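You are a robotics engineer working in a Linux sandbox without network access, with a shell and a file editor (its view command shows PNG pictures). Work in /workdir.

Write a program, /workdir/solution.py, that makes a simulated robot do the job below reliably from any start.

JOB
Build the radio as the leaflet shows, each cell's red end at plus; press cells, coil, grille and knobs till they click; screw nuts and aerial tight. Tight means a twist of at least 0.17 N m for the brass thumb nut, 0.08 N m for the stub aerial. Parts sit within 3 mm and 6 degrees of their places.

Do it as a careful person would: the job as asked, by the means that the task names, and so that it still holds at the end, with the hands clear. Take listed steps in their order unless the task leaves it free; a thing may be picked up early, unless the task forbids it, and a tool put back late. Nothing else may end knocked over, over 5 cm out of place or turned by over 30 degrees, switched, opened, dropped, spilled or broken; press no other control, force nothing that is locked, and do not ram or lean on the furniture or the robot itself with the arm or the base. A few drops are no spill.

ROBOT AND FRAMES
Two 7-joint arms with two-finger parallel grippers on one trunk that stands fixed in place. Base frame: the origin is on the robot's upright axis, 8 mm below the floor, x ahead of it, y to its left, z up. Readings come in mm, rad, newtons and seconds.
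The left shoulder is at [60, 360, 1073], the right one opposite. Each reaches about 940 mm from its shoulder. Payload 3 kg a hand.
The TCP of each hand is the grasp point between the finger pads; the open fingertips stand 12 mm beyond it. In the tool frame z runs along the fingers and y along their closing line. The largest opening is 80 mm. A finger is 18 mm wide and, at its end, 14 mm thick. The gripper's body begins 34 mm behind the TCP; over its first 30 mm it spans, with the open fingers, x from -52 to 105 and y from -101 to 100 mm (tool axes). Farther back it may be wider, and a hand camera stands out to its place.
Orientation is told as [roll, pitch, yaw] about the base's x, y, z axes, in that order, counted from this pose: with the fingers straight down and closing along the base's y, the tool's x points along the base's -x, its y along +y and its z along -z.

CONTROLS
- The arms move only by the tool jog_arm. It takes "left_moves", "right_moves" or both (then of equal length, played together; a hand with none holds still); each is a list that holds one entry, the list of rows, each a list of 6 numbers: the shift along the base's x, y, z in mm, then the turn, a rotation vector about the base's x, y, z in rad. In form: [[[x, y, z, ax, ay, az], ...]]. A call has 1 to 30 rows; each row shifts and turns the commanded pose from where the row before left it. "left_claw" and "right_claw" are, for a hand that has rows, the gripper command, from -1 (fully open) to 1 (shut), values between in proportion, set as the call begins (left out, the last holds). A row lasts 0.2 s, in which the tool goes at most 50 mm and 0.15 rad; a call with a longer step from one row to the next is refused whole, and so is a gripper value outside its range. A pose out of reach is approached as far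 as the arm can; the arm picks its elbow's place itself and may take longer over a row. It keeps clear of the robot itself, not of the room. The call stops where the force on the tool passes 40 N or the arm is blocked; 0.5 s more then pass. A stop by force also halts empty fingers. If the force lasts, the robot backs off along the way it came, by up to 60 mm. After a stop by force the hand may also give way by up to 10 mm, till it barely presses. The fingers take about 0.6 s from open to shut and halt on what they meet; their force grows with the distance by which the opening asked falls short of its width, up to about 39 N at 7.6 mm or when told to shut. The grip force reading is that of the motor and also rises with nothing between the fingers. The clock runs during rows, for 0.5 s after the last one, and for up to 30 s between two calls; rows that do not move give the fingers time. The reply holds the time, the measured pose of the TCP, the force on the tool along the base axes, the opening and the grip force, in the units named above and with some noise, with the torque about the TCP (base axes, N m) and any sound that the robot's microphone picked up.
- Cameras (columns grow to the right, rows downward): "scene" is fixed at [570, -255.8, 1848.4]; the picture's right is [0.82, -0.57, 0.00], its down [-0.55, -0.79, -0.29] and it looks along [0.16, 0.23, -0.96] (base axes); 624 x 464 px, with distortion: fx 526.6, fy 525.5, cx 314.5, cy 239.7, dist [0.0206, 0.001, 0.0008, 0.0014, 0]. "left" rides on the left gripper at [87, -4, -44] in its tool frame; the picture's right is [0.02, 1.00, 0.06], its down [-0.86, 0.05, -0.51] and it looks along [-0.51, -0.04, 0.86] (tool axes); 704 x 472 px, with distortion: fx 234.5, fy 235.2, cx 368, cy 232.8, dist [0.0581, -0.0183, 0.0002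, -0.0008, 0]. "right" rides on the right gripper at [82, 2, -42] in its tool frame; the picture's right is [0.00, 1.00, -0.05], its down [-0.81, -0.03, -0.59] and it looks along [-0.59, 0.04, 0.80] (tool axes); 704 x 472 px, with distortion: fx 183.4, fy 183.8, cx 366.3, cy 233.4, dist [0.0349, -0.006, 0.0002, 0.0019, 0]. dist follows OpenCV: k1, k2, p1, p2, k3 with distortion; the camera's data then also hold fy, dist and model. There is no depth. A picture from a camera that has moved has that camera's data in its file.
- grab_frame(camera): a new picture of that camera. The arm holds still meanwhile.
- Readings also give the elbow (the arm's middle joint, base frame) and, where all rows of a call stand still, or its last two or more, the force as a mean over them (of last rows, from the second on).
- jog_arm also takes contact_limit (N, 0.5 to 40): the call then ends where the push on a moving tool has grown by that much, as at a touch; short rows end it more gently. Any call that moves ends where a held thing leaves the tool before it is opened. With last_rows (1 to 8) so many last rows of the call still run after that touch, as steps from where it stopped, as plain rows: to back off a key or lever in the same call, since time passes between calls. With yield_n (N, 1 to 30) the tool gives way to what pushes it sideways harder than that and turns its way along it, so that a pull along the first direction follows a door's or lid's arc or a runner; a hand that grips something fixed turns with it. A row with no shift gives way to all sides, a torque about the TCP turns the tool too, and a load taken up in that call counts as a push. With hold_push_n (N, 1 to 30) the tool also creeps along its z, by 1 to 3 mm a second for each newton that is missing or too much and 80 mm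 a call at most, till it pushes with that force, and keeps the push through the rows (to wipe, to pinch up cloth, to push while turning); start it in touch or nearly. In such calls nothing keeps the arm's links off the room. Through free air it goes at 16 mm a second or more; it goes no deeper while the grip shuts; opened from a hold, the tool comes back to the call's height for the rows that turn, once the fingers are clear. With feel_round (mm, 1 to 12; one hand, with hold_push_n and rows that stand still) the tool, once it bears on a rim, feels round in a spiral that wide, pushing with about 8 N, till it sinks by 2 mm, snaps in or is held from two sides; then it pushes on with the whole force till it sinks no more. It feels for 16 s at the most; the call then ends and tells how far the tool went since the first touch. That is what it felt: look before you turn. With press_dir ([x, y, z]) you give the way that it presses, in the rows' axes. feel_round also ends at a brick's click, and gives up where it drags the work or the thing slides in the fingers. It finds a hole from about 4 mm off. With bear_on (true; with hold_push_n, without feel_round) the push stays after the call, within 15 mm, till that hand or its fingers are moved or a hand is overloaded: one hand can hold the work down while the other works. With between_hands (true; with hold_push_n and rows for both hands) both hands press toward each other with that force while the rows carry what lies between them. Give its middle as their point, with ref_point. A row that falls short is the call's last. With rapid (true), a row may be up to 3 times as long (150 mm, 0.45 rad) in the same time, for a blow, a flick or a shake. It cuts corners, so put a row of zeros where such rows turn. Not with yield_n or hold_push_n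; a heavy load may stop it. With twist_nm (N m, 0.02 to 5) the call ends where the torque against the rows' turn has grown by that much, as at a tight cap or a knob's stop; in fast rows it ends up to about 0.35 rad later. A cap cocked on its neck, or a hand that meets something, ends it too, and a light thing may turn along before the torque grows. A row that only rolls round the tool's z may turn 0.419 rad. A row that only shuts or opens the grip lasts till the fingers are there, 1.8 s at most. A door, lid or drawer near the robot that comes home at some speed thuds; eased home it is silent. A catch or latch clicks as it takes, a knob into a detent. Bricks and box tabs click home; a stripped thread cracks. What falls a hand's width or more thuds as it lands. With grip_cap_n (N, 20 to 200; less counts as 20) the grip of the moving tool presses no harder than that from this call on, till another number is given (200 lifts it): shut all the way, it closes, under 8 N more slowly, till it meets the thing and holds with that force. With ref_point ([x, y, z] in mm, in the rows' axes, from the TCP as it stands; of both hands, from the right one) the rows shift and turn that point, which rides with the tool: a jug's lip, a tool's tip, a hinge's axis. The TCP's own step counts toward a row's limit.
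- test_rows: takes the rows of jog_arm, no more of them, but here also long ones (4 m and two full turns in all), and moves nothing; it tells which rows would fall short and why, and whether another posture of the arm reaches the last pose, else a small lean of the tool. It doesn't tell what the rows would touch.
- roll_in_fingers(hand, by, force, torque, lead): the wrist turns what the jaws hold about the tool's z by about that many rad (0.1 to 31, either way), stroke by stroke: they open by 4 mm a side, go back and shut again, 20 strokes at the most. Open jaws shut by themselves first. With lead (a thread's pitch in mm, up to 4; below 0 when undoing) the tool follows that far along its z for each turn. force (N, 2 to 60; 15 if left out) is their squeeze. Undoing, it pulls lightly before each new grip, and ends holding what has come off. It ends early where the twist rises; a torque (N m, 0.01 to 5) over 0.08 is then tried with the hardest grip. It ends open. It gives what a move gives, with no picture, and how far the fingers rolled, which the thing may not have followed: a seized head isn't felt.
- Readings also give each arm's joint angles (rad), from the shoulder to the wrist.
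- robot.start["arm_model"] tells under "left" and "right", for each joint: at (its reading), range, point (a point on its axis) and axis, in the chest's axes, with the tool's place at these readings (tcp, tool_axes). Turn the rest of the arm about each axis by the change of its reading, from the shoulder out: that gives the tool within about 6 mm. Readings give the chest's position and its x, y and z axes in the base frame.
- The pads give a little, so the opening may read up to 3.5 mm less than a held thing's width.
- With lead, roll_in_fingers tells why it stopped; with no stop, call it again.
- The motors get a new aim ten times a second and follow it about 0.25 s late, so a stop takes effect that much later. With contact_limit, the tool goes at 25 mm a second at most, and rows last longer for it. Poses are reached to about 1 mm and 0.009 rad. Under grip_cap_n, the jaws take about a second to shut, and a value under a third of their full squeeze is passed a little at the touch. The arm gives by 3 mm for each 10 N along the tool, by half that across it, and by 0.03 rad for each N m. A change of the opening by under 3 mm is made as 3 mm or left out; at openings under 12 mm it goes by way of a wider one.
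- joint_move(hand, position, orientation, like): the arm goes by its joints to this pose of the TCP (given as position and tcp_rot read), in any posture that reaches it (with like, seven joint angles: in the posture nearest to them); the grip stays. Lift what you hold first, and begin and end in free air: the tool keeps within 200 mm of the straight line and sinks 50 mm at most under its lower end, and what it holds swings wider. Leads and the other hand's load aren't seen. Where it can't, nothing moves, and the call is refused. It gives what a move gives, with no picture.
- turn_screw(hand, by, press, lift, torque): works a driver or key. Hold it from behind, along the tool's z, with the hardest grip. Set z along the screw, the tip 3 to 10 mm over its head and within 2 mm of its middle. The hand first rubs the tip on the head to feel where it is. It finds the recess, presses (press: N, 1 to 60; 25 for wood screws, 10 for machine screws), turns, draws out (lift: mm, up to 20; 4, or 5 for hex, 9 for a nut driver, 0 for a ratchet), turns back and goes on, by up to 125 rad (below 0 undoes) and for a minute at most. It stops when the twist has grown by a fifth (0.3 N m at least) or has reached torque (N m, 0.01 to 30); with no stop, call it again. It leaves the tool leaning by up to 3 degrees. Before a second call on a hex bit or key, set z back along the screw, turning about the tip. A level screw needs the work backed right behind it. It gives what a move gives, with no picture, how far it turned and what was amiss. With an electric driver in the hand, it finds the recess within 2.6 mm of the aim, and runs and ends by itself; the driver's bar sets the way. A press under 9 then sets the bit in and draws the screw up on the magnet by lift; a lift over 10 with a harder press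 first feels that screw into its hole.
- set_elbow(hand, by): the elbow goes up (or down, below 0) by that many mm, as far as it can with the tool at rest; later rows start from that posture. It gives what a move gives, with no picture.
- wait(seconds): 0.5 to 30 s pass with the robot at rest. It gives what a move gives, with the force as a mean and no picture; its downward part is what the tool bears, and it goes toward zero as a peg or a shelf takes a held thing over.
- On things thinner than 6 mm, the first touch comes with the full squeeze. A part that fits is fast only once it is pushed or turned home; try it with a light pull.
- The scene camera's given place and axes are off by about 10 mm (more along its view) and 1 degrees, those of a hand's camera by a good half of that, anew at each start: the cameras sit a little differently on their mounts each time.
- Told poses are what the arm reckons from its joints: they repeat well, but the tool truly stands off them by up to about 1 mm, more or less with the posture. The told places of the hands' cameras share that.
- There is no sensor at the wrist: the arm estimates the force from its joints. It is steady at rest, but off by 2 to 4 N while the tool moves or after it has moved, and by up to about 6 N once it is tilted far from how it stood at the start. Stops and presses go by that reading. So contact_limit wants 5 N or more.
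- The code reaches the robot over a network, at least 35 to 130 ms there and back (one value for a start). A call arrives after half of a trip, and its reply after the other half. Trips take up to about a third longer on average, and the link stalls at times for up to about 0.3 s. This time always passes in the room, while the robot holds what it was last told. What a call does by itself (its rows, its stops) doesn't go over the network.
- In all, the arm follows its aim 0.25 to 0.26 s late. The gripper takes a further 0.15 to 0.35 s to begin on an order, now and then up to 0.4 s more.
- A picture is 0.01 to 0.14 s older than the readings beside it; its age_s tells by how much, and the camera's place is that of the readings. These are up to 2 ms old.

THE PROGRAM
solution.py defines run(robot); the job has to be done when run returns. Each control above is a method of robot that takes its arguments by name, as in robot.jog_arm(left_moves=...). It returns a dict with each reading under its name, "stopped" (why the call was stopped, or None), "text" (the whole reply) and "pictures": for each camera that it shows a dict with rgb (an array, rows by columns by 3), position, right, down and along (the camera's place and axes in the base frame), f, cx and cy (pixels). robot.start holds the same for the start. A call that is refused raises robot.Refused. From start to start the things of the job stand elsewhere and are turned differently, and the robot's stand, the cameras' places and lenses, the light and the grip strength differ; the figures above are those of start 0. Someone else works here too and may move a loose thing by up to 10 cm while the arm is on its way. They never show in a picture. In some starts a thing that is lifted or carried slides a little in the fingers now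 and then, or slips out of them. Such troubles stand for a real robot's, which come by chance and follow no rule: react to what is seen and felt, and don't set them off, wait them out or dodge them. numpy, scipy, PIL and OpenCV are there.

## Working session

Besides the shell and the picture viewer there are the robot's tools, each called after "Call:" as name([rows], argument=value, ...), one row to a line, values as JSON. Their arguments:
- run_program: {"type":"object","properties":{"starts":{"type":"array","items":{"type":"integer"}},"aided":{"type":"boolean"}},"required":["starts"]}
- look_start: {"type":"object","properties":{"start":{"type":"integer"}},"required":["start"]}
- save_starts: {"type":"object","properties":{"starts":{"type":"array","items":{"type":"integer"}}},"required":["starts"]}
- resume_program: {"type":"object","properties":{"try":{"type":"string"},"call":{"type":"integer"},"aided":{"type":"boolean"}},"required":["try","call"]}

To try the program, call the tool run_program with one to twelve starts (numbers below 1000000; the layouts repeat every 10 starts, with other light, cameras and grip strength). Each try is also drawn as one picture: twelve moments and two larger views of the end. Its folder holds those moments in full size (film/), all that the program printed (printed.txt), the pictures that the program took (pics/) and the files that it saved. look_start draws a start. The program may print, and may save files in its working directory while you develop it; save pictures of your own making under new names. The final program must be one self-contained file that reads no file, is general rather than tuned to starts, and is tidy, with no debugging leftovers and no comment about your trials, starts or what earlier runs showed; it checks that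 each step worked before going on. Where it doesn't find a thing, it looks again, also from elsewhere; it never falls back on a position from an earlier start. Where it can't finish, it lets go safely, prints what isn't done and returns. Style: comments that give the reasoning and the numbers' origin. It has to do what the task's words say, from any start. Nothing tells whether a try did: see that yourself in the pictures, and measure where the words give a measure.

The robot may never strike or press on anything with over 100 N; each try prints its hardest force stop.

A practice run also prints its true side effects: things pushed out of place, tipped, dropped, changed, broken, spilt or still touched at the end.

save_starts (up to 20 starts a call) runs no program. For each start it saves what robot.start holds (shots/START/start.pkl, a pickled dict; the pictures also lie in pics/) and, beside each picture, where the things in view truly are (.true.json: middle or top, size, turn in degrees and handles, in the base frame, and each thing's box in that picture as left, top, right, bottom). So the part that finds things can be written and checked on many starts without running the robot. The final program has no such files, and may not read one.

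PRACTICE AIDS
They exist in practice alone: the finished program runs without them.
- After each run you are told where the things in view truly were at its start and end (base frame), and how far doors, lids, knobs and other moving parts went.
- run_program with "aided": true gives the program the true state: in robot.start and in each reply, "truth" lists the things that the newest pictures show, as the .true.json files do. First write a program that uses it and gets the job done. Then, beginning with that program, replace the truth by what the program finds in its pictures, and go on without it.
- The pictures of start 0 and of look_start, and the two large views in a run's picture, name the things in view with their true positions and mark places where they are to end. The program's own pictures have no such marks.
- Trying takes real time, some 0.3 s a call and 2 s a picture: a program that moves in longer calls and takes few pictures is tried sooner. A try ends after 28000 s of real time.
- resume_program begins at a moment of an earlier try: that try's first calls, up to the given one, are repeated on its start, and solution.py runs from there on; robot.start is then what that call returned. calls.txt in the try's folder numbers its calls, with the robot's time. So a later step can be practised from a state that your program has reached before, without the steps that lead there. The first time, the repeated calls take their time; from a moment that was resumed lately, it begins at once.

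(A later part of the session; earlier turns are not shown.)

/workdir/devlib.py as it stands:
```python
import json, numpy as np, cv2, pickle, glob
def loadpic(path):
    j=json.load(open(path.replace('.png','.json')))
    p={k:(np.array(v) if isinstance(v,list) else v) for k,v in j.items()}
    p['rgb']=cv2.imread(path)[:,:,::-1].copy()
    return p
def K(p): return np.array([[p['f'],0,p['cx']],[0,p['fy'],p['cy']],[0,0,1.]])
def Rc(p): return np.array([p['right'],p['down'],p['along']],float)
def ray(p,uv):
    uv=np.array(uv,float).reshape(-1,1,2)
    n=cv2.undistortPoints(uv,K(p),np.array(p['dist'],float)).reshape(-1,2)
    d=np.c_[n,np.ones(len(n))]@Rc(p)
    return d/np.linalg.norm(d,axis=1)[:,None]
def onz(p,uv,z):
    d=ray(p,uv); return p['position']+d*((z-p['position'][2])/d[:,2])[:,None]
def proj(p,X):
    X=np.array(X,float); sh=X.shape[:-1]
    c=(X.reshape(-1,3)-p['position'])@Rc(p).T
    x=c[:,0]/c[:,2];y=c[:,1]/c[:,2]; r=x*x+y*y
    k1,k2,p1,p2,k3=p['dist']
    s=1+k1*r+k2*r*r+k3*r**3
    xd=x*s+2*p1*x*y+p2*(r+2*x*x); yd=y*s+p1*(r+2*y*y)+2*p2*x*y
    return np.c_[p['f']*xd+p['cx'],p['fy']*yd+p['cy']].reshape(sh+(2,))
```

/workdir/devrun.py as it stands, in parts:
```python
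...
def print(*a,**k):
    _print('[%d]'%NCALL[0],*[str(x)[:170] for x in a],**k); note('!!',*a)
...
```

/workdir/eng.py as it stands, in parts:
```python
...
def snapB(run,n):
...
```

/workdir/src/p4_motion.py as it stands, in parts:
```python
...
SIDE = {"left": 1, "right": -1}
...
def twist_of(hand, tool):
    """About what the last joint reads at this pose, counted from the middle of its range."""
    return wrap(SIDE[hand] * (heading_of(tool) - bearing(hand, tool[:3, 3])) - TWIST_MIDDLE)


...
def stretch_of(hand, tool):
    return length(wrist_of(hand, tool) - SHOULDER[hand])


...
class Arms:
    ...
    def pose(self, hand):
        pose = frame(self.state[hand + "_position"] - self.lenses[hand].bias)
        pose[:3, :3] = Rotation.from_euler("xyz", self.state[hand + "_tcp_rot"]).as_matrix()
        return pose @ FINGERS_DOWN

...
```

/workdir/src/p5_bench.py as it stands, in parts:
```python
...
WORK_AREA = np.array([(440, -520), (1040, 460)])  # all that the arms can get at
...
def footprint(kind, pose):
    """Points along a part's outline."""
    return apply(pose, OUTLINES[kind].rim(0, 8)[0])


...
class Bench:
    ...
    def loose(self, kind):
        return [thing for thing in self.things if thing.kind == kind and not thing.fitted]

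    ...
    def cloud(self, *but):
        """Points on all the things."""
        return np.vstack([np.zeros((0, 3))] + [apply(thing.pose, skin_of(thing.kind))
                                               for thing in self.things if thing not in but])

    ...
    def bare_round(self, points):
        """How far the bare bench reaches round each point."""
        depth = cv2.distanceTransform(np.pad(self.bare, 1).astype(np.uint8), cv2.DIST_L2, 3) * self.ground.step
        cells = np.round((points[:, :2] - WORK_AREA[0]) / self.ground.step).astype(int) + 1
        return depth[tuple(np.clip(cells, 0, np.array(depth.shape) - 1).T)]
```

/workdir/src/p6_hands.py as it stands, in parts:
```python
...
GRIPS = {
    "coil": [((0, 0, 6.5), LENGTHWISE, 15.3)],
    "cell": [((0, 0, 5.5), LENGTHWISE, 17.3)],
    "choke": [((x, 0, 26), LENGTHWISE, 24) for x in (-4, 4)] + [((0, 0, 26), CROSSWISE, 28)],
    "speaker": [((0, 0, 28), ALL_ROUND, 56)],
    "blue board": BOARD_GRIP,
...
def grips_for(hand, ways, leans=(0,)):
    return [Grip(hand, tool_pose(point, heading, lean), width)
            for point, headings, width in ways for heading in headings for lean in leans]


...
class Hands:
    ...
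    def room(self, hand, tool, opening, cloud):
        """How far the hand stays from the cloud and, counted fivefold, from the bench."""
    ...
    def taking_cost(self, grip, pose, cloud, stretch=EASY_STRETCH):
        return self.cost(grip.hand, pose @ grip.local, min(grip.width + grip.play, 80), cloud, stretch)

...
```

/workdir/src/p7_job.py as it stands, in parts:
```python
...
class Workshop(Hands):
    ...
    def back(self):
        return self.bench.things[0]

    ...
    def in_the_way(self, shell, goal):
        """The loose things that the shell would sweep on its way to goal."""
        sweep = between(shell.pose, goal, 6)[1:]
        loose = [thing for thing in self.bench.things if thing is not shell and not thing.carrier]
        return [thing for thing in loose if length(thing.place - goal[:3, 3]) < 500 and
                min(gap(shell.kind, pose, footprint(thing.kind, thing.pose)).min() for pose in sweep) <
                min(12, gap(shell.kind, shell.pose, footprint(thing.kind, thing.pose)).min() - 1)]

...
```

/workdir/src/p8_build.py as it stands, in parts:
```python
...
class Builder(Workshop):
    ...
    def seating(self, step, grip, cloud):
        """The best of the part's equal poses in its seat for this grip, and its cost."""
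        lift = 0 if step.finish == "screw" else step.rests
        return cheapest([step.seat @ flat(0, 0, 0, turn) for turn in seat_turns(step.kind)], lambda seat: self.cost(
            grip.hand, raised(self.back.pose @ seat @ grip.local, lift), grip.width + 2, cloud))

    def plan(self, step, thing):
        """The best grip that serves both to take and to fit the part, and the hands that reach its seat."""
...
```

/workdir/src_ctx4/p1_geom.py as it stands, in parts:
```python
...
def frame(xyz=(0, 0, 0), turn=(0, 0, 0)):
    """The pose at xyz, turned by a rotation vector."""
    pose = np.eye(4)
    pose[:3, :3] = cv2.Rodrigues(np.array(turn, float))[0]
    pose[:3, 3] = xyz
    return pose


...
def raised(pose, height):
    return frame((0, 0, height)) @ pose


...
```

Call:
run_program(starts=[0,3,4,5,6,7,8,9])

```text
start 0: the program ran to its end; ended at 1432 s after 701 calls; force stops 0; side effects: none; picture: runs/022_start0/film.png
truly, at the start (base frame, mm): radio back shell middle [747.0, -40.0, 766.0], turned -104.0 degrees; red choke middle [652.0, -223.0, 751.0], turned 122.0 degrees; round radio speaker middle [793.0, 118.0, 752.0], turned -81.0 degrees; blue radio board middle [784.0, 282.0, 762.0], turned -101.0 degrees; green radio board middle [846.0, 207.0, 762.0], turned -83.0 degrees; radio front shell middle [901.0, -325.0, 759.0], turned -118.0 degrees; copper aerial coil middle [645.0, 253.0, 745.0], turned -68.0 degrees; purple laptop cell middle [600.0, 155.0, 746.0], turned -112.0 degrees; purple laptop cell middle [675.0, 170.0, 746.0], turned -102.0 degrees; brass thumb nut middle [629.0, -186.0, 745.0], turned -92.0 degrees; brass thumb nut middle [594.0, -290.0, 745.0], turned -104.0 degrees; black speaker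 grille middle [906.0, 108.0, 745.0], turned -114.0 degrees; red radio knob middle [736.0, 136.0, 746.0], turned -97.0 degrees; white radio knob middle [766.0, -273.0, 746.0], turned -51.0 degrees; stub aerial middle [658.0, -370.0, 772.0], turned -116.0 degrees
truly, at the end (base frame, mm): radio back shell middle [647.0, -32.0, 766.0], turned -90.0 degrees; radio front shell middle [646.0, -31.0, 775.0], turned -90.0 degrees; brass thumb nut middle [700.0, -134.0, 790.0], turned -130.0 degrees; brass thumb nut middle [594.0, 69.0, 790.0], turned -93.0 degrees; black speaker grille middle [646.0, 31.0, 788.0], turned -129.0 degrees; red radio knob middle [611.0, -45.0, 792.0], turned -82.0 degrees; white radio knob middle [611.0, -110.0, 792.0], turned 18.0 degrees; stub aerial middle [696.0, 69.0, 819.0], turned -84.0 degrees; round silver motor middle [631.0, -574.0, 764.0], turned -84.0 degrees; teal block battery middle [730.0, -577.0, 761.0], turned -50.0 degrees; white phone charger middle [718.0, -659.0, 751.0], turned -158.0 degrees; porcelain lamp holder middle [801.0, 636.0, 752.0], turned -108.0 degrees; green screwdriver middle [804.0, -490.0, 749.0], turned -9.0 degrees; tall blue capacitor middle [834.0, -683.0, 758.0], turned -67.0 degrees; porcelain lamp holder middle [831.0, 492.0, 752.0], turned -66.0 degrees; black lamp collar middle [857.0, 581.0, 752.0], turned -96.0 degrees
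[194] Trying again: the speaker isn't where it was.
[622] Trying again: the radio isn't where it was.
[650] Trying again: the aerial isn't where it was.
[701] The radio is built.

start 3: the program ran to its end; ended at 1171 s after 1038 calls; force stops 0; side effects: none; picture: runs/022_start3/film.png
truly, at the start (base frame, mm): radio back shell middle [669.0, 46.0, 764.0], turned -90.0 degrees; red choke middle [729.0, -127.0, 749.0], turned 85.0 degrees; round radio speaker middle [776.0, 247.0, 750.0], turned -75.0 degrees; blue radio board middle [767.0, 341.0, 760.0], turned -93.0 degrees; green radio board middle [890.0, 303.0, 760.0], turned -67.0 degrees; radio front shell middle [846.0, -239.0, 757.0], turned -82.0 degrees; copper aerial coil middle [684.0, 348.0, 743.0], turned 101.0 degrees; purple laptop cell middle [556.0, 332.0, 744.0], turned -86.0 degrees; purple laptop cell middle [565.0, 135.0, 744.0], turned 80.0 degrees; brass thumb nut middle [810.0, -52.0, 743.0], turned -110.0 degrees; brass thumb nut middle [627.0, -225.0, 743.0], turned -41.0 degrees; black speaker grille middle [817.0, 184.0, 743.0], turned -64.0 degrees; red radio knob middle [634.0, -152.0, 744.0], turned -97.0 degrees; white radio knob middle [670.0, 250.0, 744.0], turned -95.0 degrees; stub aerial middle [632.0, -297.0, 770.0], turned -121.0 degrees; porcelain lamp holder middle [697.0, 588.0, 750.0], turned -142.0 degrees
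truly, at the end (base frame, mm): radio back shell middle [669.0, 46.0, 764.0], turned -91.0 degrees; red choke middle [729.0, -127.0, 749.0], turned 85.0 degrees; round radio speaker middle [776.0, 247.0, 750.0], turned -75.0 degrees; blue radio board middle [767.0, 341.0, 760.0], turned -93.0 degrees; green radio board middle [890.0, 303.0, 760.0], turned -67.0 degrees; radio front shell middle [846.0, -239.0, 757.0], turned -82.0 degrees; copper aerial coil middle [719.0, 107.0, 755.0], turned 90.0 degrees; purple laptop cell middle [712.0, 25.0, 756.0], turned -91.0 degrees; purple laptop cell middle [705.0, -210.0, 744.0], turned 81.0 degrees; brass thumb nut middle [810.0, -52.0, 743.0], turned -110.0 degrees; brass thumb nut middle [627.0, -225.0, 743.0], turned -41.0 degrees; black speaker grille middle [817.0, 184.0, 743.0], turned -64.0 degrees; red radio knob middle [634.0, -152.0, 744.0], turned -97.0 degrees; white radio knob middle [670.0, 250.0, 744.0], turned -95.0 degrees; stub aerial middle [632.0, -297.0, 770.0], turned -121.0 degrees; round silver motor middle [633.0, -593.0, 762.0], turned -147.0 degrees
[255] Trying again: the cell can't be taken where it lies.
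[387] Trying again: the cell can't be taken where it lies.
[495] Trying again: the cell has slipped out of the fingers.
[643] Trying again: the cell can't be taken where it lies.
[776] Trying again: the cell can't be taken where it lies.
[905] Trying again: the cell can't be taken where it lies.
[1036] Trying again: the cell can't be taken where it lies.
[1036] Given up: no attempt worked.
[1038] Not fitted: cell, choke, speaker, green board, blue board, front, nut, nut, grille, red knob, white knob, aerial

start 4: the program ran to its end; ended at 4056 s after 1510 calls; force stops 0; side effects: none; picture: runs/022_start4/film.png
truly, at the start (base frame, mm): radio back shell middle [771.0, -98.0, 761.0], turned -83.0 degrees; red choke middle [617.0, -169.0, 747.0], turned 42.0 degrees; round radio speaker middle [807.0, 117.0, 748.0], turned -90.0 degrees; blue radio board middle [903.0, 231.0, 758.0], turned -74.0 degrees; green radio board middle [763.0, 229.0, 758.0], turned -123.0 degrees; radio front shell middle [853.0, -377.0, 755.0], turned -92.0 degrees; copper aerial coil middle [677.0, 230.0, 741.0], turned -114.0 degrees; purple laptop cell middle [696.0, 117.0, 742.0], turned 84.0 degrees; purple laptop cell middle [609.0, 154.0, 742.0], turned 88.0 degrees; brass thumb nut middle [613.0, -218.0, 741.0], turned -81.0 degrees; brass thumb nut middle [635.0, -278.0, 741.0], turned -86.0 degrees; black speaker grille middle [894.0, 141.0, 741.0], turned -99.0 degrees; red radio knob middle [735.0, 63.0, 742.0], turned -100.0 degrees; white radio knob middle [727.0, -332.0, 742.0], turned -104.0 degrees; stub aerial middle [613.0, -330.0, 768.0], turned -108.0 degrees; porcelain lamp holder middle [794.0, 454.0, 748.0], turned -52.0 degrees
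truly, at the end (base frame, mm): radio back shell middle [674.0, -93.0, 761.0], turned -87.0 degrees; radio front shell middle [674.0, -93.0, 771.0], turned -87.0 degrees; brass thumb nut middle [618.0, 6.0, 785.0], turned 66.0 degrees; brass thumb nut middle [731.0, -193.0, 785.0], turned -23.0 degrees; black speaker grille middle [671.0, -31.0, 783.0], turned -122.0 degrees; red radio knob middle [638.0, -107.0, 788.0], turned -85.0 degrees; white radio knob middle [642.0, -173.0, 788.0], turned -116.0 degrees; stub aerial middle [719.0, 9.0, 815.0], turned -75.0 degrees; round silver motor middle [622.0, -616.0, 760.0], turned -149.0 degrees; teal block battery middle [665.0, -560.0, 757.0], turned -101.0 degrees; white phone charger middle [709.0, -637.0, 747.0], turned -79.0 degrees; porcelain lamp holder middle [762.0, 583.0, 748.0], turned -70.0 degrees; green screwdriver middle [814.0, -535.0, 745.0], turned 7.0 degrees; tall blue capacitor middle [814.0, -677.0, 754.0], turned -89.0 degrees; porcelain lamp holder middle [794.0, 454.0, 748.0], turned -52.0 degrees; black lamp collar middle [855.0, 596.0, 748.0], turned -132.0 degrees
[380] Trying again: the front isn't where it was.
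[429] Trying again: the front isn't where it was.
[464] Trying again: the front isn't where it was.
[508] Trying again: the front isn't where it was.
[627] Trying again: the nut isn't where it was.
[667] Trying again: the nut isn't where it was.
[707] Trying again: the nut isn't where it was.
[826] Trying again: the radio isn't where it was.
[872] Trying again: the radio isn't where it was.
[1066] Trying again: the aerial isn't where it was.
[1171] Trying again: the aerial doesn't get tight.
[1215] Trying again: the aerial isn't where it was.
[1320] Trying again: the aerial doesn't get tight.
[1358] Trying again: the aerial isn't where it was.
[1464] Trying again: the aerial doesn't get tight.
[1507] Trying again: the aerial isn't where it was.
[1507] Given up: no attempt worked.
[1510] Not fitted: aerial

start 5: the program ran to its end; ended at 1523 s after 803 calls; force stops 0; side effects: none; picture: runs/022_start5/film.png
truly, at the start (base frame, mm): radio back shell middle [729.0, -70.0, 753.0], turned -87.0 degrees; red choke middle [726.0, -253.0, 739.0], turned 141.0 degrees; round radio speaker middle [869.0, 49.0, 740.0], turned -84.0 degrees; blue radio board middle [758.0, 221.0, 750.0], turned -44.0 degrees; green radio board middle [841.0, 244.0, 750.0], turned -95.0 degrees; radio front shell middle [922.0, -328.0, 747.0], turned -80.0 degrees; copper aerial coil middle [607.0, -324.0, 733.0], turned 15.0 degrees; purple laptop cell middle [604.0, 183.0, 734.0], turned -126.0 degrees; purple laptop cell middle [670.0, 212.0, 734.0], turned -83.0 degrees; brass thumb nut middle [587.0, -151.0, 733.0], turned -96.0 degrees; brass thumb nut middle [636.0, 87.0, 733.0], turned -105.0 degrees; black speaker grille middle [890.0, 154.0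, 733.0], turned -93.0 degrees; red radio knob middle [742.0, 89.0, 734.0], turned -52.0 degrees; white radio knob middle [643.0, -219.0, 734.0], turned -110.0 degrees; stub aerial middle [739.0, -405.0, 760.0], turned -95.0 degrees; porcelain lamp holder middle [814.0, 488.0, 740.0], turned -58.0 degrees
truly, at the end (base frame, mm): radio back shell middle [677.0, -60.0, 753.0], turned -87.0 degrees; round radio speaker middle [675.0, 2.0, 752.0], turned -52.0 degrees; blue radio board middle [641.0, -74.0, 758.0], turned -88.0 degrees; green radio board middle [645.0, -140.0, 758.0], turned -87.0 degrees; radio front shell middle [677.0, -60.0, 763.0], turned -87.0 degrees; brass thumb nut middle [620.0, 39.0, 777.0], turned -60.0 degrees; brass thumb nut middle [636.0, 87.0, 733.0], turned -105.0 degrees; black speaker grille middle [890.0, 154.0, 733.0], turned -93.0 degrees; red radio knob middle [742.0, 89.0, 734.0], turned -52.0 degrees; white radio knob middle [643.0, -219.0, 734.0], turned -110.0 degrees; stub aerial middle [691.0, -421.0, 760.0], turned -95.0 degrees; round silver motor middle [626.0, -680.0, 752.0], turned -82.0 degrees; teal block battery middle [697.0, -521.0, 749.0], turned -53.0 degrees; white phone charger middle [764.0, -681.0, 739.0], turned -56.0 degrees; green screwdriver middle [803.0, -545.0, 737.0], turned 48.0 degrees; tall blue capacitor middle [814.0, -647.0, 746.0], turned -84.0 degrees
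[179] Trying again: the left arm was stopped: stopped in row 4 (left hand): the held thing left the tool; the commanded pose is now the measured one.
[248] Trying again: the choke isn't where it was.
[549] Trying again: the nut isn't where it was.
[591] Trying again: the nut isn't where it was.
[633] Trying again: the nut isn't where it was.
[675] Trying again: the nut isn't where it was.
[717] Trying again: the nut isn't where it was.
[759] Trying again: the nut isn't where it was.
[801] Trying again: the nut isn't where it was.
[801] Given up: no attempt worked.
[803] Not fitted: nut, grille, red knob, white knob, aerial

start 6: the program ran to its end; ended at 1162 s after 1016 calls; force stops 0; side effects: none; picture: runs/022_start6/film.png
truly, at the start (base frame, mm): radio back shell middle [659.0, -7.0, 764.0], turned -76.0 degrees; red choke middle [529.0, -186.0, 749.0], turned -61.0 degrees; round radio speaker middle [752.0, 199.0, 750.0], turned -90.0 degrees; blue radio board middle [915.0, 137.0, 760.0], turned -99.0 degrees; green radio board middle [720.0, 322.0, 760.0], turned -79.0 degrees; radio front shell middle [770.0, -268.0, 757.0], turned -73.0 degrees; copper aerial coil middle [554.0, 246.0, 743.0], turned 76.0 degrees; purple laptop cell middle [670.0, 270.0, 744.0], turned 111.0 degrees; purple laptop cell middle [589.0, 180.0, 744.0], turned -97.0 degrees; brass thumb nut middle [573.0, -69.0, 743.0], turned -120.0 degrees; brass thumb nut middle [518.0, -239.0, 743.0], turned -70.0 degrees; black speaker grille middle [836.0, 71.0, 743.0], turned -90.0 degrees; red radio knob middle [526.0, 33.0, 744.0], turned -83.0 degrees; white radio knob middle [638.0, -212.0, 744.0], turned -119.0 degrees; stub aerial middle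 [644.0, -308.0, 770.0], turned -114.0 degrees; teal block battery middle [615.0, -504.0, 759.0], turned -56.0 degrees
truly, at the end (base frame, mm): radio back shell middle [659.0, -7.0, 764.0], turned -76.0 degrees; red choke middle [529.0, -186.0, 749.0], turned -61.0 degrees; round radio speaker middle [752.0, 199.0, 750.0], turned -90.0 degrees; blue radio board middle [915.0, 137.0, 760.0], turned -99.0 degrees; green radio board middle [720.0, 322.0, 760.0], turned -79.0 degrees; radio front shell middle [770.0, -268.0, 757.0], turned -73.0 degrees; copper aerial coil middle [693.0, 65.0, 756.0], turned 104.0 degrees; purple laptop cell middle [645.0, 255.0, 744.0], turned 110.0 degrees; purple laptop cell middle [705.0, -16.0, 756.0], turned -76.0 degrees; brass thumb nut middle [573.0, -69.0, 743.0], turned -120.0 degrees; brass thumb nut middle [518.0, -239.0, 743.0], turned -70.0 degrees; black speaker grille middle [836.0, 71.0, 743.0], turned -90.0 degrees; red radio knob middle [526.0, 33.0, 744.0], turned -83.0 degrees; white radio knob middle [638.0, -212.0, 744.0], turned -119.0 degrees; stub aerial middle [644.0, -308.0, 770.0], turned -114.0 degrees; round silver motor middle [542.0, -571.0, 762.0], turned -148.0 degrees
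[215] Trying again: the cell can't be taken where it lies.
[349] Trying again: the cell can't be taken where it lies.
[483] Trying again: the cell can't be taken where it lies.
[615] Trying again: the cell can't be taken where it lies.
[748] Trying again: the cell can't be taken where it lies.
[879] Trying again: the cell can't be taken where it lies.
[1014] Trying again: the cell can't be taken where it lies.
[1014] Given up: no attempt worked.
[1016] Not fitted: cell, choke, speaker, green board, blue board, front, nut, nut, grille, red knob, white knob, aerial

start 7: the program ran to its end; ended at 2495 s after 917 calls; force stops 0; side effects: none; picture: runs/022_start7/film.png
truly, at the start (base frame, mm): radio back shell middle [804.0, -55.0, 761.0], turned -82.0 degrees; red choke middle [656.0, -88.0, 746.0], turned -106.0 degrees; round radio speaker middle [742.0, 112.0, 747.0], turned -69.0 degrees; blue radio board middle [776.0, 261.0, 757.0], turned -68.0 degrees; green radio board middle [904.0, 241.0, 757.0], turned -80.0 degrees; radio front shell middle [874.0, -351.0, 754.0], turned -105.0 degrees; copper aerial coil middle [662.0, -188.0, 740.0], turned 177.0 degrees; purple laptop cell middle [616.0, 131.0, 741.0], turned -93.0 degrees; purple laptop cell middle [653.0, 232.0, 741.0], turned -22.0 degrees; brass thumb nut middle [636.0, -256.0, 740.0], turned -62.0 degrees; brass thumb nut middle [686.0, 126.0, 740.0], turned -105.0 degrees; black speaker grille middle [854.0, 126.0, 740.0], turned -102.0 degrees; red radio knob middle [761.0, -258.0, 741.0], turned -95.0 degrees; white radio knob middle [670.0, 44.0, 741.0], turned -91.0 degrees; stub aerial middle [710.0, -328.0, 767.0], turned -133.0 degrees; teal block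 battery middle [709.0, -549.0, 756.0], turned -121.0 degrees
truly, at the end (base frame, mm): radio back shell middle [691.0, -88.0, 761.0], turned -80.0 degrees; radio front shell middle [691.0, -87.0, 770.0], turned -80.0 degrees; brass thumb nut middle [760.0, -179.0, 785.0], turned -76.0 degrees; brass thumb nut middle [622.0, 4.0, 785.0], turned -114.0 degrees; black speaker grille middle [680.0, -26.0, 782.0], turned -121.0 degrees; red radio knob middle [658.0, -105.0, 787.0], turned -54.0 degrees; white radio knob middle [670.0, -171.0, 787.0], turned 40.0 degrees; stub aerial middle [723.0, 20.0, 814.0], turned -106.0 degrees; round silver motor middle [678.0, -651.0, 759.0], turned -61.0 degrees; teal block battery middle [709.0, -549.0, 756.0], turned -121.0 degrees; porcelain lamp holder middle [723.0, 529.0, 747.0], turned -137.0 degrees; white phone charger middle [833.0, -607.0, 746.0], turned -92.0 degrees; green screwdriver middle [889.0, -520.0, 744.0], turned 6.0 degrees; black lamp collar middle [883.0, 556.0, 747.0], turned -132.0 degrees; tall blue capacitor middle [903.0, -660.0, 753.0], turned -54.0 degrees; dark red scent bottle middle [978.0, -663.0, 766.0], turned -59.0 degrees
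[220] Trying again: the cell isn't where it was.
[689] Trying again: the white knob isn't where it was.
[833] Trying again: the aerial isn't where it was.
[917] The radio is built.

start 8: the program ran to its end; ended at 1488 s after 697 calls; force stops 0; side effects: none; picture: runs/022_start8/film.png
truly, at the start (base frame, mm): radio back shell middle [708.0, 21.0, 755.0], turned -80.0 degrees; red choke middle [643.0, -170.0, 740.0], turned -92.0 degrees; round radio speaker middle [763.0, 207.0, 741.0], turned -92.0 degrees; blue radio board middle [880.0, 256.0, 751.0], turned -93.0 degrees; green radio board middle [816.0, 330.0, 751.0], turned -58.0 degrees; radio front shell middle [799.0, -242.0, 748.0], turned -84.0 degrees; copper aerial coil middle [577.0, -125.0, 734.0], turned -164.0 degrees; purple laptop cell middle [516.0, 265.0, 735.0], turned -85.0 degrees; purple laptop cell middle [641.0, 304.0, 735.0], turned -28.0 degrees; brass thumb nut middle [588.0, 163.0, 734.0], turned -69.0 degrees; brass thumb nut middle [566.0, -167.0, 734.0], turned -93.0 degrees; black speaker grille middle [837.0, 112.0, 734.0], turned -61.0 degrees; red radio knob middle [619.0, -253.0, 735.0], turned -101.0 degrees; white radio knob middle [629.0, 195.0, 735.0], turned -67.0 degrees; stub aerial middle [575.0, -283.0, 761.0], turned -117.0 degrees; green screwdriver middle [800.0, -446.0, 738.0], turned -6.0 degrees
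truly, at the end (base frame, mm): radio back shell middle [700.0, 16.0, 755.0], turned -80.0 degrees; radio front shell middle [700.0, 16.0, 764.0], turned -80.0 degrees; brass thumb nut middle [770.0, -75.0, 779.0], turned -97.0 degrees; brass thumb nut middle [631.0, 106.0, 779.0], turned -79.0 degrees; black speaker grille middle [689.0, 77.0, 776.0], turned -51.0 degrees; red radio knob middle [667.0, -3.0, 781.0], turned -76.0 degrees; white radio knob middle [679.0, -68.0, 781.0], turned -87.0 degrees; stub aerial middle [731.0, 124.0, 808.0], turned 74.0 degrees; round silver motor middle [585.0, -581.0, 753.0], turned -135.0 degrees; teal block battery middle [646.0, -559.0, 750.0], turned -70.0 degrees; porcelain lamp holder middle [643.0, 660.0, 741.0], turned -134.0 degrees; white phone charger middle [697.0, -531.0, 740.0], turned -69.0 degrees; porcelain lamp holder middle [721.0, 550.0, 741.0], turned -94.0 degrees; black lamp collar middle [737.0, 638.0, 741.0], turned -106.0 degrees; tall blue capacitor middle [805.0, -600.0, 747.0], turned -91.0 degrees; brown switch dome middle [815.0, 574.0, 739.0], turned -74.0 degrees
[574] Trying again: the radio isn't where it was.
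[600] Trying again: the aerial isn't where it was.
[697] The radio is built.

start 9: the program ran to its end; ended at 628 s after 401 calls; force stops 0; side effects: none; picture: runs/022_start9/film.png
truly, at the start (base frame, mm): radio back shell middle [725.0, 78.0, 765.0], turned -102.0 degrees; red choke middle [602.0, -75.0, 750.0], turned -79.0 degrees; round radio speaker middle [781.0, 242.0, 751.0], turned -101.0 degrees; blue radio board middle [928.0, 292.0, 761.0], turned 63.0 degrees; green radio board middle [844.0, 351.0, 761.0], turned 87.0 degrees; radio front shell middle [857.0, -258.0, 758.0], turned -109.0 degrees; copper aerial coil middle [605.0, 85.0, 744.0], turned -84.0 degrees; purple laptop cell middle [549.0, 342.0, 745.0], turned -91.0 degrees; purple laptop cell middle [653.0, 316.0, 745.0], turned -33.0 degrees; brass thumb nut middle [579.0, -147.0, 744.0], turned -91.0 degrees; brass thumb nut middle [666.0, -210.0, 744.0], turned -85.0 degrees; black speaker grille middle [861.0, 200.0, 744.0], turned -62.0 degrees; red radio knob middle [637.0, -177.0, 745.0], turned -79.0 degrees; white radio knob middle [705.0, 254.0, 745.0], turned -116.0 degrees; stub aerial middle [693.0, -268.0, 771.0], turned -51.0 degrees; green screwdriver middle [854.0, -421.0, 748.0], turned 6.0 degrees
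truly, at the end (base frame, mm): radio back shell middle [712.0, 64.0, 765.0], turned -101.0 degrees; red choke middle [706.0, -27.0, 754.0], turned -101.0 degrees; round radio speaker middle [725.0, 124.0, 763.0], turned -82.0 degrees; blue radio board middle [675.0, 58.0, 769.0], turned -102.0 degrees; green radio board middle [662.0, -6.0, 769.0], turned -102.0 degrees; radio front shell middle [857.0, -258.0, 758.0], turned -109.0 degrees; copper aerial coil middle [773.0, 115.0, 756.0], turned -101.0 degrees; purple laptop cell middle [716.0, 42.0, 757.0], turned -101.0 degrees; purple laptop cell middle [750.0, 36.0, 757.0], turned -102.0 degrees; brass thumb nut middle [579.0, -147.0, 744.0], turned -91.0 degrees; brass thumb nut middle [666.0, -210.0, 744.0], turned -85.0 degrees; black speaker grille middle [861.0, 200.0, 744.0], turned -62.0 degrees; red radio knob middle [637.0, -177.0, 745.0], turned -79.0 degrees; white radio knob middle [705.0, 254.0, 745.0], turned -116.0 degrees; stub aerial middle [693.0, -268.0, 771.0], turned -51.0 degrees; round silver motor middle [642.0, -587.0, 763.0], turned -95.0 degrees
[280] Trying again: there is no place within reach for the front shell.
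[300] Trying again: there is no place within reach for the front shell.
[320] Trying again: there is no place within reach for the front shell.
[340] Trying again: there is no place within reach for the front shell.
[360] Trying again: there is no place within reach for the front shell.
[380] Trying again: there is no place within reach for the front shell.
[400] Trying again: there is no place within reach for the front shell.
[400] Given up: no attempt worked.
[401] Not fitted: front, nut, nut, grille, red knob, white knob, aerial
```

```bash
cd /workdir && grep "#" runs/022_start6/log.txt | sed -n 22,50p | cut -c1-170; ls runs/022_start{3,6,9}/snap*; cat > t.py <<'E'
from eng import *
for run in ('022_start3','022_start6'):
    n=int(sorted(glob.glob(f'runs/{run}/snap*'))[-1][-8:-4]); B=snapB(run,n); st=B.todo[0]; t=B.bench.loose('cell')[0]; cloud=B.bench.cloud(t)
    for h in SIDE:
        for g in grips_for(h,GRIPS['cell']):
            tool=raised(B.back.pose@st.seat@g.local,st.rests)
            print(run,h,'seat',round(B.seating(st,g,cloud)[1],1),'twist',round(twist_of(h,tool),2),'room',round(B.room(h,tool,19.3,cloud),1),'take',round(B.taking_cost(g,t.pose,cloud),1),round(twist_of(h,t.pose@g.local),2))
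E
python3 t.py
```

```text
   # [91] radio [0.3, -0.1, -0.1] 0.82
   # [99] height cell [-0.5, 0.3, 6.2]
   # [99] INSERTED cell calls 13
   # [105] STEP cell cpu 11
   # [105] SHIFT cell [670.0, 270.0, 744.0]
   # [105] take cell left [670.0, 270.0, 744.0] lean -0.0 -0.0 [0.0, 0.0, 7.0]
   # [109] refit cell [0.1, 0.2, -0.3] 0.78
   # [112] refit cell [-0.5, -0.0, 0.2] 0.77
   # [112] refit cell [0.1, -0.1, -0.1] 0.74
   # [116] took 17.3 16.5
   # [121] hold [0.2, -0.3, 0.1] [0.006, 0.002, 0.001] [0.78, 0.79, 0.79]
   # [125] shifted to [646.0, 254.0, 745.0]
   # [125] SHIFT cell [646.0, 254.0, 745.0]
   # [125] take cell left [646.0, 254.0, 745.0] lean -0.0 -0.0 [0.0, 0.0, 7.0]
   # [129] refit cell [0.0, 0.3, -0.4] 0.81
   # [132] refit cell [0.1, -0.2, 0.1] 0.75
   # [132] refit cell [-0.1, 0.2, 0.2] 0.78
   # [136] took 17.3 16.5
   # [139] hold [0.2, -0.2, 0.3] [0.005, 0.002, -0.002] [0.77, 0.77, 0.79]
   # [143] shifted to [646.0, 255.0, 745.0]
   # [143] SHIFT cell [646.0, 255.0, 745.0]
   # [143] take cell left [646.0, 255.0, 745.0] lean -0.0 -0.0 [0.0, 0.0, 7.0]
   # [147] refit cell [0.4, -0.0, -0.3] 0.82
   # [150] refit cell [-0.2, -0.1, 0.1] 0.77
   # [150] refit cell [0.0, 0.0, -0.0] 0.79
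   # [154] took 17.3 16.5
   # [157] hold [0.0, -0.2, 0.2] [0.005, 0.002, -0.003] [0.77, 0.77, 0.78]
   # [161] shifted to [646.0, 255.0, 745.0]
   # [161] SHIFT cell [646.0, 255.0, 745.0]
runs/022_start3/snap0047.pkl
runs/022_start3/snap0107.pkl
runs/022_start3/snap0132.pkl
runs/022_start3/snap0276.pkl
runs/022_start3/snap0408.pkl
runs/022_start3/snap0529.pkl
runs/022_start3/snap0664.pkl
runs/022_start3/snap0797.pkl
runs/022_start3/snap0926.pkl
runs/022_start6/snap0047.pkl
runs/022_start6/snap0075.pkl
runs/022_start6/snap0105.pkl
runs/022_start6/snap0235.pkl
runs/022_start6/snap0369.pkl
runs/022_start6/snap0503.pkl
runs/022_start6/snap0635.pkl
runs/022_start6/snap0768.pkl
runs/022_start6/snap0899.pkl
runs/022_start9/snap0047.pkl
runs/022_start9/snap0064.pkl
runs/022_start9/snap0098.pkl
runs/022_start9/snap0124.pkl
runs/022_start9/snap0152.pkl
runs/022_start9/snap0175.pkl
runs/022_start9/snap0204.pkl
runs/022_start9/snap0234.pkl
runs/022_start9/snap0280.pkl
runs/022_start9/snap0300.pkl
runs/022_start9/snap0320.pkl
runs/022_start9/snap0340.pkl
runs/022_start9/snap0360.pkl
runs/022_start9/snap0380.pkl
runs/022_start9/snap0400.pkl
022_start3 left seat 4.4 twist -0.3 room 2.2 take inf 2.93
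022_start3 left seat inf twist 2.85 room 2.2 take inf -0.22
022_start3 right seat inf twist 2.92 room 2.2 take 1.2 -0.4
022_start3 right seat 4.4 twist -0.22 room 2.2 take inf 2.74
022_start6 left seat 4.4 twist 0.01 room 2.2 take inf 2.87
022_start6 left seat inf twist -3.13 room 2.2 take 1.6 -0.28
022_start6 right seat 5.1 twist 2.62 room 2.2 take inf -0.31
022_start6 right seat 4.4 twist -0.52 room 2.2 take inf 2.83
```

```bash
cd /workdir && cat > planv.py <<'E'
from eng import *
def planview(B,extra=(),S=1.0):
    b=B.bench; im=np.where(b.bare[...,None],(90,130,90),(60,60,60)).astype(np.uint8); im=cv2.resize(im,None,fx=5*S,fy=5*S,interpolation=0)
    P=lambda p:((np.asarray(p)[...,:2]-WORK_AREA[0])[...,::-1]*S).astype(np.int32)
    for c in b.clutter: cv2.circle(im,tuple(P(c)),1,(0,0,int(min(255,c[2]-b.level+60))),-1)
    for k,p,c in [(t.kind,t.pose,(255,255,255)) for t in b.things]+[(k,p,(0,255,255)) for k,p in extra]:
        cv2.polylines(im,[cv2.convexHull(P(footprint(k,p)))],True,c,1)
    return cv2.rotate(im,cv2.ROTATE_180)
E
cat > t.py <<'E'
from planv import *
B=snapB('022_start9',280); st=B.todo[0]; t=B.bench.loose('front')[0]; print(B.plan(st,t))
print(B.bench.bare_round(footprint('front',t.pose)).min(),[stretch_of('right',t.pose@g.local) for g in grips_for('right',GRIPS['front'])])
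for d in ((-60,0),(-75,-20),(-75,20),(-90,0)):
    g=frame((*d,0))@t.pose; print(d,B.bench.bare_round(footprint('front',g)).min(),[x.kind for x in B.in_the_way(t,g)],stretch_of('right',g@grips_for('right',GRIPS['front'])[0].local))
cv2.imwrite('v/a.png',planview(B,S=.8))
E
python3 t.py
```

```text
(None, inf, ['left'])
28.018 [np.float64(738.244110257192), np.float64(738.244110257192)]
(-60, 0) 23.875 [] 679.1224728611502
(-75, -20) 4.775 ['aerial'] 662.106199800569
(-75, 20) 42.975002 ['aerial'] 667.1468880154656
(-90, 0) 28.65 ['aerial'] 649.6184553759458
```

View /workdir/v/a.png

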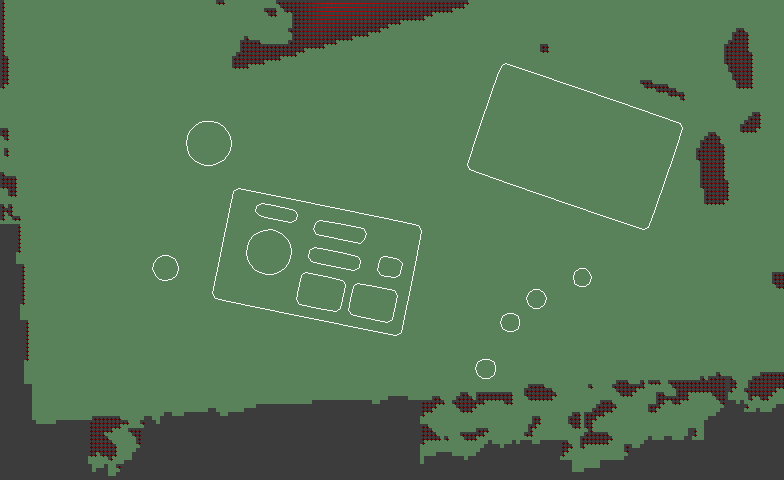

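```bash
cd /workdir && grep "#" runs/022_start4/log.txt | awk -F'[][]' '$2>=340 && $2<=1220' | grep -v "radio \[.* 0\.[6-9]\|REVIEW missing \[\] new \[\]" | cut -c6-130
```

```text
[347] height blue board [0.5, 0.5, 0.4]
[347] INSERTED blue board calls 13
[351] seated blue board [0.3, 0.4, -0.1] 0.92
[351] height blue board [0.3, 0.4, -0.1]
[351] STEP front cpu 21
[351] SHIFT white knob [727.0, -333.0, 734.0]
[351] take white knob right [727.0, -333.0, 734.0] lean -0.0 -0.0 [0.0, 0.0, 16.0]
[356] refit white knob [-0.3, -0.0, 0.3] 0.85
[359] refit white knob [-0.3, 0.2, 0.2] 0.35
[359] refit white knob [-0.0, -0.1, 0.1] 0.58
[364] took 31.5 30.4
[369] hold [-0.2, -0.1, -1.0] [-0.0, 0.0, 0.0] [0.78, 0.81, 0.83]
[373] shifted to [677.0, -344.0, 734.0]
[373] GOAL front [854.0, -377.0, 734.0] -> [799.0, -387.0, 734.0]
[377] refit front [-0.2, 0.1, 0.0] 0.63
[380] refit front [-0.2, 0.2, 0.1] 0.06
[380] !! Trying again: the front isn't where it was.
[401] refit nut [-0.5, -4.1, 0.0] 0.0
[401] REVIEW missing [] new [('front', 853, -377), ('nut', 607, -188)]
[413] FIND front [854.0, -377.0, 734.0] True 0.41 at [853.7, -377.1, 733.8] tilt 0.0
[426] FIND nut [608.0, -188.0, 734.0] True 0.83 at [607.6, -188.0, 733.8] tilt 0.0
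[426] STEP front cpu 40
[426] GOAL front [854.0, -377.0, 734.0] -> [799.0, -387.0, 734.0]
[429] refit front [0.0, -0.1, 0.2] 0.0
[429] !! Trying again: the front isn't where it was.
[449] REVIEW missing [] new [('front', 853, -377)]
[461] FIND front [854.0, -377.0, 734.0] True 0.48 at [853.8, -377.3, 733.7] tilt 0.0
[461] STEP front cpu 55
[461] GOAL front [854.0, -377.0, 734.0] -> [799.0, -387.0, 734.0]
[464] refit front [-0.0, 0.1, 0.3] 0.0
[464] !! Trying again: the front isn't where it was.
[484] REVIEW missing [] new [('front', 854, -376)]
[496] FIND front [854.0, -377.0, 734.0] True 0.49 at [853.8, -377.2, 733.7] tilt 0.0
[496] STEP front cpu 70
[496] GOAL front [854.0, -377.0, 734.0] -> [799.0, -387.0, 734.0]
[499] refit front [-0.2, 0.1, 0.4] 0.51
[502] refit front [0.1, -0.1, 0.0] 0.32
[502] refit front [-0.0, 0.0, 0.0] 0.42
[508] refit front [3.2, -0.2, -0.2] 0.03
[508] !! Trying again: the front isn't where it was.
[529] REVIEW missing [] new [('front', 804, -386)]
[541] FIND front [804.0, -387.0, 734.0] True 0.56 at [803.8, -386.9, 734.0] tilt 0.0
[541] STEP front cpu 86
[548] seated green board [0.6, 0.7, -0.0] 0.86
[548] height green board [0.6, 0.7, -0.0]
[548] seated speaker [0.5, -0.7, -0.5] 0.92
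[548] height speaker [0.5, -0.7, -0.5]
[548] seated choke [-0.2, -0.3, -0.5] 0.85
[548] seated blue board [0.5, 0.5, -0.0] 0.86
[548] height blue board [0.5, 0.5, -0.0]
[548] take front right [804.0, -387.0, 734.0] lean -0.0 -0.0 [0.0, 20.0, 42.0]
[552] refit front [-0.1, -0.1, -0.1] 0.5
[555] refit front [-0.2, -0.1, -0.2] 0.34
[555] refit front [0.1, 0.1, 0.0] 0.43
[559] took 24 23.8
[564] hold [0.2, -0.3, -0.5] [0.001, -0.003, 0.002] [0.87, 0.87, 0.87]
[568] height front [-0.2, 0.2, 0.3]
[568] INSERTED front calls 9
[572] seated front [-0.1, -0.1, -0.1] 0.96
[572] height front [-0.1, -0.1, -0.1]
[572] STEP nut cpu 88
[572] take nut right [614.0, -218.0, 734.0] lean -0.0 -0.0 [0.0, 0.0, 15.0]
[577] refit nut [-0.3, 0.3, 0.0] 0.81
[580] refit nut [0.1, 0.0, 0.2] 0.85
[580] refit nut [0.0, 0.2, 0.2] 0.86
[585] took 25 23.8
[591] hold [0.0, -0.2, -0.4] [0.0, -0.0, 0.0] [0.91, 0.91, 0.91]
[599] height nut [-0.1, -1.7, 6.0]
[599] INSERTED nut calls 14
[603] seated nut [-0.0, 0.6, 3.3] 0.89
[603] height nut [-0.0, 0.6, 3.3]
[609] seated nut [-0.2, 0.5, 0.4] 0.88
[609] height nut [-0.2, 0.5, 0.4]
[619] seated nut [-0.3, 0.3, 0.4] 0.89
[620] STEP nut cpu 90
[620] take nut right [608.0, -188.0, 734.0] lean -0.0 -0.0 [0.0, 0.0, 15.0]
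[624] refit nut [-0.1, 0.4, -0.0] 0.65
[627] refit nut [0.0, 0.0, 0.0] 0.0
[627] !! Trying again: the nut isn't where it was.
[649] REVIEW missing [] new [('nut', 607, -188)]
[661] FIND nut [608.0, -188.0, 734.0] True 0.85 at [607.3, -187.8, 733.9] tilt 0.02
[661] STEP nut cpu 95
[661] take nut right [607.0, -188.0, 734.0] lean -0.0 -0.0 [0.0, 0.0, 15.0]
[664] refit nut [0.3, -0.2, 0.0] 0.6
[667] refit nut [0.0, 0.0, 0.0] 0.0
[667] !! Trying again: the nut isn't where it was.
[689] REVIEW missing [] new [('nut', 607, -187)]
[701] FIND nut [608.0, -188.0, 734.0] True 0.86 at [607.6, -187.7, 733.8] tilt 0.01
[701] STEP nut cpu 99
[701] take nut right [608.0, -188.0, 734.0] lean -0.0 -0.0 [0.0, 0.0, 15.0]
[704] refit nut [0.1, -0.3, 0.0] 0.62
[707] refit nut [0.0, 0.0, 0.0] 0.0
[707] !! Trying again: the nut isn't where it was.
[729] REVIEW missing [] new [('nut', 607, -188)]
[741] FIND nut [608.0, -188.0, 734.0] True 0.85 at [607.6, -187.8, 733.6] tilt 0.01
[741] STEP nut cpu 104
[741] take nut right [608.0, -188.0, 734.0] lean -0.0 -0.0 [0.0, 0.0, 15.0]
[745] refit nut [0.2, -0.2, 0.1] 0.82
[748] refit nut [-0.7, -0.1, 0.7] 0.85
[748] refit nut [0.1, 0.0, -0.1] 0.84
[752] took 25 23.4
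[757] hold [0.2, -0.1, -0.1] [-0.001, 0.0, -0.0] [0.88, 0.88, 0.87]
[762] height nut [-0.6, 0.1, 5.4]
[762] INSERTED nut calls 10
[766] seated nut [0.5, 0.0, 3.3] 0.87
[766] height nut [0.5, 0.0, 3.3]
[775] seated nut [0.8, 0.7, 0.2] 0.84
[775] height nut [0.8, 0.7, 0.2]
[785] seated nut [4.1, 4.0, 0.4] 0.49
[785] height nut [4.1, 4.0, 0.4]
[786] STEP grille cpu 105
[786] SHIFT grille [894.0, 142.0, 734.0]
[786] take grille left [894.0, 142.0, 734.0] lean -0.7 -0.7 [0.0, 0.0, 17.0]
[792] refit grille [0.5, -0.2, 0.4] 0.79
[795] refit grille [0.1, -0.2, -0.1] 0.74
[795] refit grille [-0.0, 0.1, 0.0] 0.77
[799] took 56 54.6
[804] hold [-5.6, -0.0, 1.8] [0.0, 0.003, -0.0] [0.64, 0.67, 0.75]
[808] shifted to [810.0, 209.0, 734.0]
[808] take grille left [810.0, 209.0, 734.0] lean -0.0 -0.0 [0.0, 0.0, 19.0]
[813] refit grille [4.8, 0.3, -0.1] 0.76
[816] refit grille [-0.1, 0.3, -0.0] 0.71
[816] refit grille [0.1, -0.2, -0.1] 0.74
[821] took 56 54.6
[826] hold [0.6, 0.2, -0.6] [-0.014, -0.002, -0.0] [0.78, 0.77, 0.78]
[826] !! Trying again: the radio isn't where it was.
[831] hold [0.1, -0.1, 0.2] [-0.002, -0.002, 0.0] [0.72, 0.71, 0.71]
[855] STEP grille cpu 109
[855] take grille left [816.0, 207.0, 734.0] lean -0.0 -0.0 [0.0, 0.0, 19.0]
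[860] refit grille [-0.2, 0.4, 0.1] 0.75
[863] refit grille [0.1, 0.2, 0.1] 0.7
[863] refit grille [-0.1, -0.1, -0.0] 0.73
[867] took 56 54.6
[872] hold [0.2, 0.1, -0.8] [-0.014, -0.002, -0.0] [0.79, 0.78, 0.77]
[872] !! Trying again: the radio isn't where it was.
[877] hold [0.2, -0.1, 0.2] [-0.003, -0.002, 0.0] [0.71, 0.71, 0.71]
[901] STEP grille cpu 113
[901] take grille left [818.0, 206.0, 734.0] lean -0.0 -0.0 [0.0, 0.0, 19.0]
[906] refit grille [0.4, 0.8, 0.1] 0.75
[909] refit grille [-0.0, 0.2, -0.1] 0.7
[909] refit grille [0.0, -0.2, -0.1] 0.73
[914] took 56 54.2
[919] hold [0.6, 0.3, 0.0] [-0.016, -0.002, -0.0] [0.8, 0.77, 0.8]
[923] height grille [-0.2, 0.5, 1.7]
[923] INSERTED grille calls 9
[930] STEP red knob cpu 114
[930] take red knob left [751.0, 149.0, 734.0] lean -0.0 -0.0 [0.0, 0.0, 16.0]
[934] refit red knob [-0.2, 0.1, -0.1] 0.79
[937] refit red knob [0.4, -0.4, -0.3] 0.68
[937] refit red knob [-0.2, 0.2, 0.2] 0.76
[941] took 24 23.0
[946] hold [0.2, 0.1, 0.4] [0.002, 0.002, -0.0] [0.88, 0.88, 0.88]
[954] height red knob [0.5, -0.4, 0.9]
[954] INSERTED red knob calls 13
[962] STEP white knob cpu 116
[962] take white knob right [677.0, -343.0, 734.0] lean -0.0 -0.0 [0.0, 0.0, 16.0]
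[967] refit white knob [-0.3, -0.7, 0.2] 0.78
[970] refit white knob [-0.2, -0.2, -0.2] 0.34
[970] refit white knob [0.3, 0.2, -0.2] 0.55
[975] took 32 31.2
[980] hold [0.1, -0.4, -0.1] [-0.003, 0.001, 0.0] [0.73, 0.73, 0.74]
[984] height white knob [0.4, 0.8, 1.0]
[984] INSERTED white knob calls 9
[992] STEP aerial cpu 117
[992] take aerial right [613.0, -330.0, 734.0] lean -0.0 -0.0 [0.0, 0.0, 44.0]
[996] refit aerial [-0.2, -0.1, -0.3] 0.7
[999] refit aerial [0.3, 0.4, 0.0] 0.77
[999] refit aerial [-0.2, -0.2, 0.2] 0.76
[1003] took 11.5 10.5
[1008] hold [-0.2, -0.3, -0.3] [-0.0, -0.001, 0.0] [0.67, 0.66, 0.69]
[1013] height aerial [0.5, 0.7, 2.7]
[1013] INSERTED aerial calls 10
[1017] seated aerial [0.4, 0.3, 0.3] 0.67
[1017] height aerial [0.4, 0.3, 0.3]
[1027] seated aerial [0.4, 0.3, 0.3] 0.68
[1037] seated aerial [0.3, 0.3, 0.3] 0.63
[1046] seated aerial [0.5, 0.3, 0.3] 0.67
[1052] seated aerial [0.9, 0.6, 0.4] 0.62
[1052] height aerial [0.9, 0.6, 0.4]
[1058] seated aerial [3.1, 2.1, 1.0] 0.56
[1058] height aerial [3.1, 2.1, 1.0]
[1066] seated aerial [3.6, 2.4, 1.0] 0.33
[1066] !! Trying again: the aerial isn't where it was.
[1087] REVIEW missing ['aerial'] new []
[1100] FIND aerial [714.0, 52.0, 734.0] True 0.79 at [711.6, 43.1, 780.5] tilt 0.0
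[1100] STEP aerial cpu 127
[1100] take aerial right [712.0, 43.0, 781.0] lean -0.0 -0.0 [0.0, 0.0, 44.0]
[1106] refit aerial [0.2, -0.4, -0.3] 0.76 at [711.8, 42.8, 780.2] tilt 0.0
[1109] refit aerial [-0.0, 0.2, 0.2] 0.81 at [711.8, 42.9, 780.3] tilt 0.01
[1109] refit aerial [-0.0, -0.2, 0.1] 0.8 at [711.8, 42.8, 780.5] tilt 0.01
[1114] took 11.5 10.9
[1114] height aerial [0.5, 0.5, 0.3]
[1118] seated aerial [-0.4, 0.2, 0.3] 0.66
[1128] seated aerial [-0.4, 0.2, 0.3] 0.65
[1133] seated aerial [-0.3, 0.2, 0.3] 0.62
[1143] seated aerial [-0.3, 0.1, 0.3] 0.68
[1148] seated aerial [-0.3, 0.2, 0.3] 0.66
[1156] seated aerial [-0.5, 0.2, 0.3] 0.67
[1161] seated aerial [-0.3, 0.2, 0.3] 0.67
[1167] seated aerial [-0.5, 0.2, 0.3] 0.66
[1171] !! Trying again: the aerial doesn't get tight.
[1193] STEP aerial cpu 130
[1193] take aerial left [710.0, 43.0, 781.0] lean -0.0 -0.0 [0.0, 0.0, 44.0]
[1198] refit aerial [-0.3, -1.1, -0.2] 0.72 at [709.9, 41.6, 780.5] tilt 0.01
[1201] refit aerial [0.5, -1.6, -0.5] 0.52 at [710.6, 40.7, 780.0] tilt 0.01
[1201] refit aerial [1.9, 1.1, -0.4] 0.28 at [712.8, 42.5, 779.6] tilt 0.02
[1206] took 11.5 10.9
[1206] height aerial [-0.4, 2.2, -0.8]
[1210] seated aerial [-2.7, 1.5, 1.2] 0.63
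[1210] height aerial [-2.7, 1.5, 1.2]
[1215] seated aerial [-3.1, 1.7, 1.2] 0.18
[1215] !! Trying again: the aerial isn't where it was.
```

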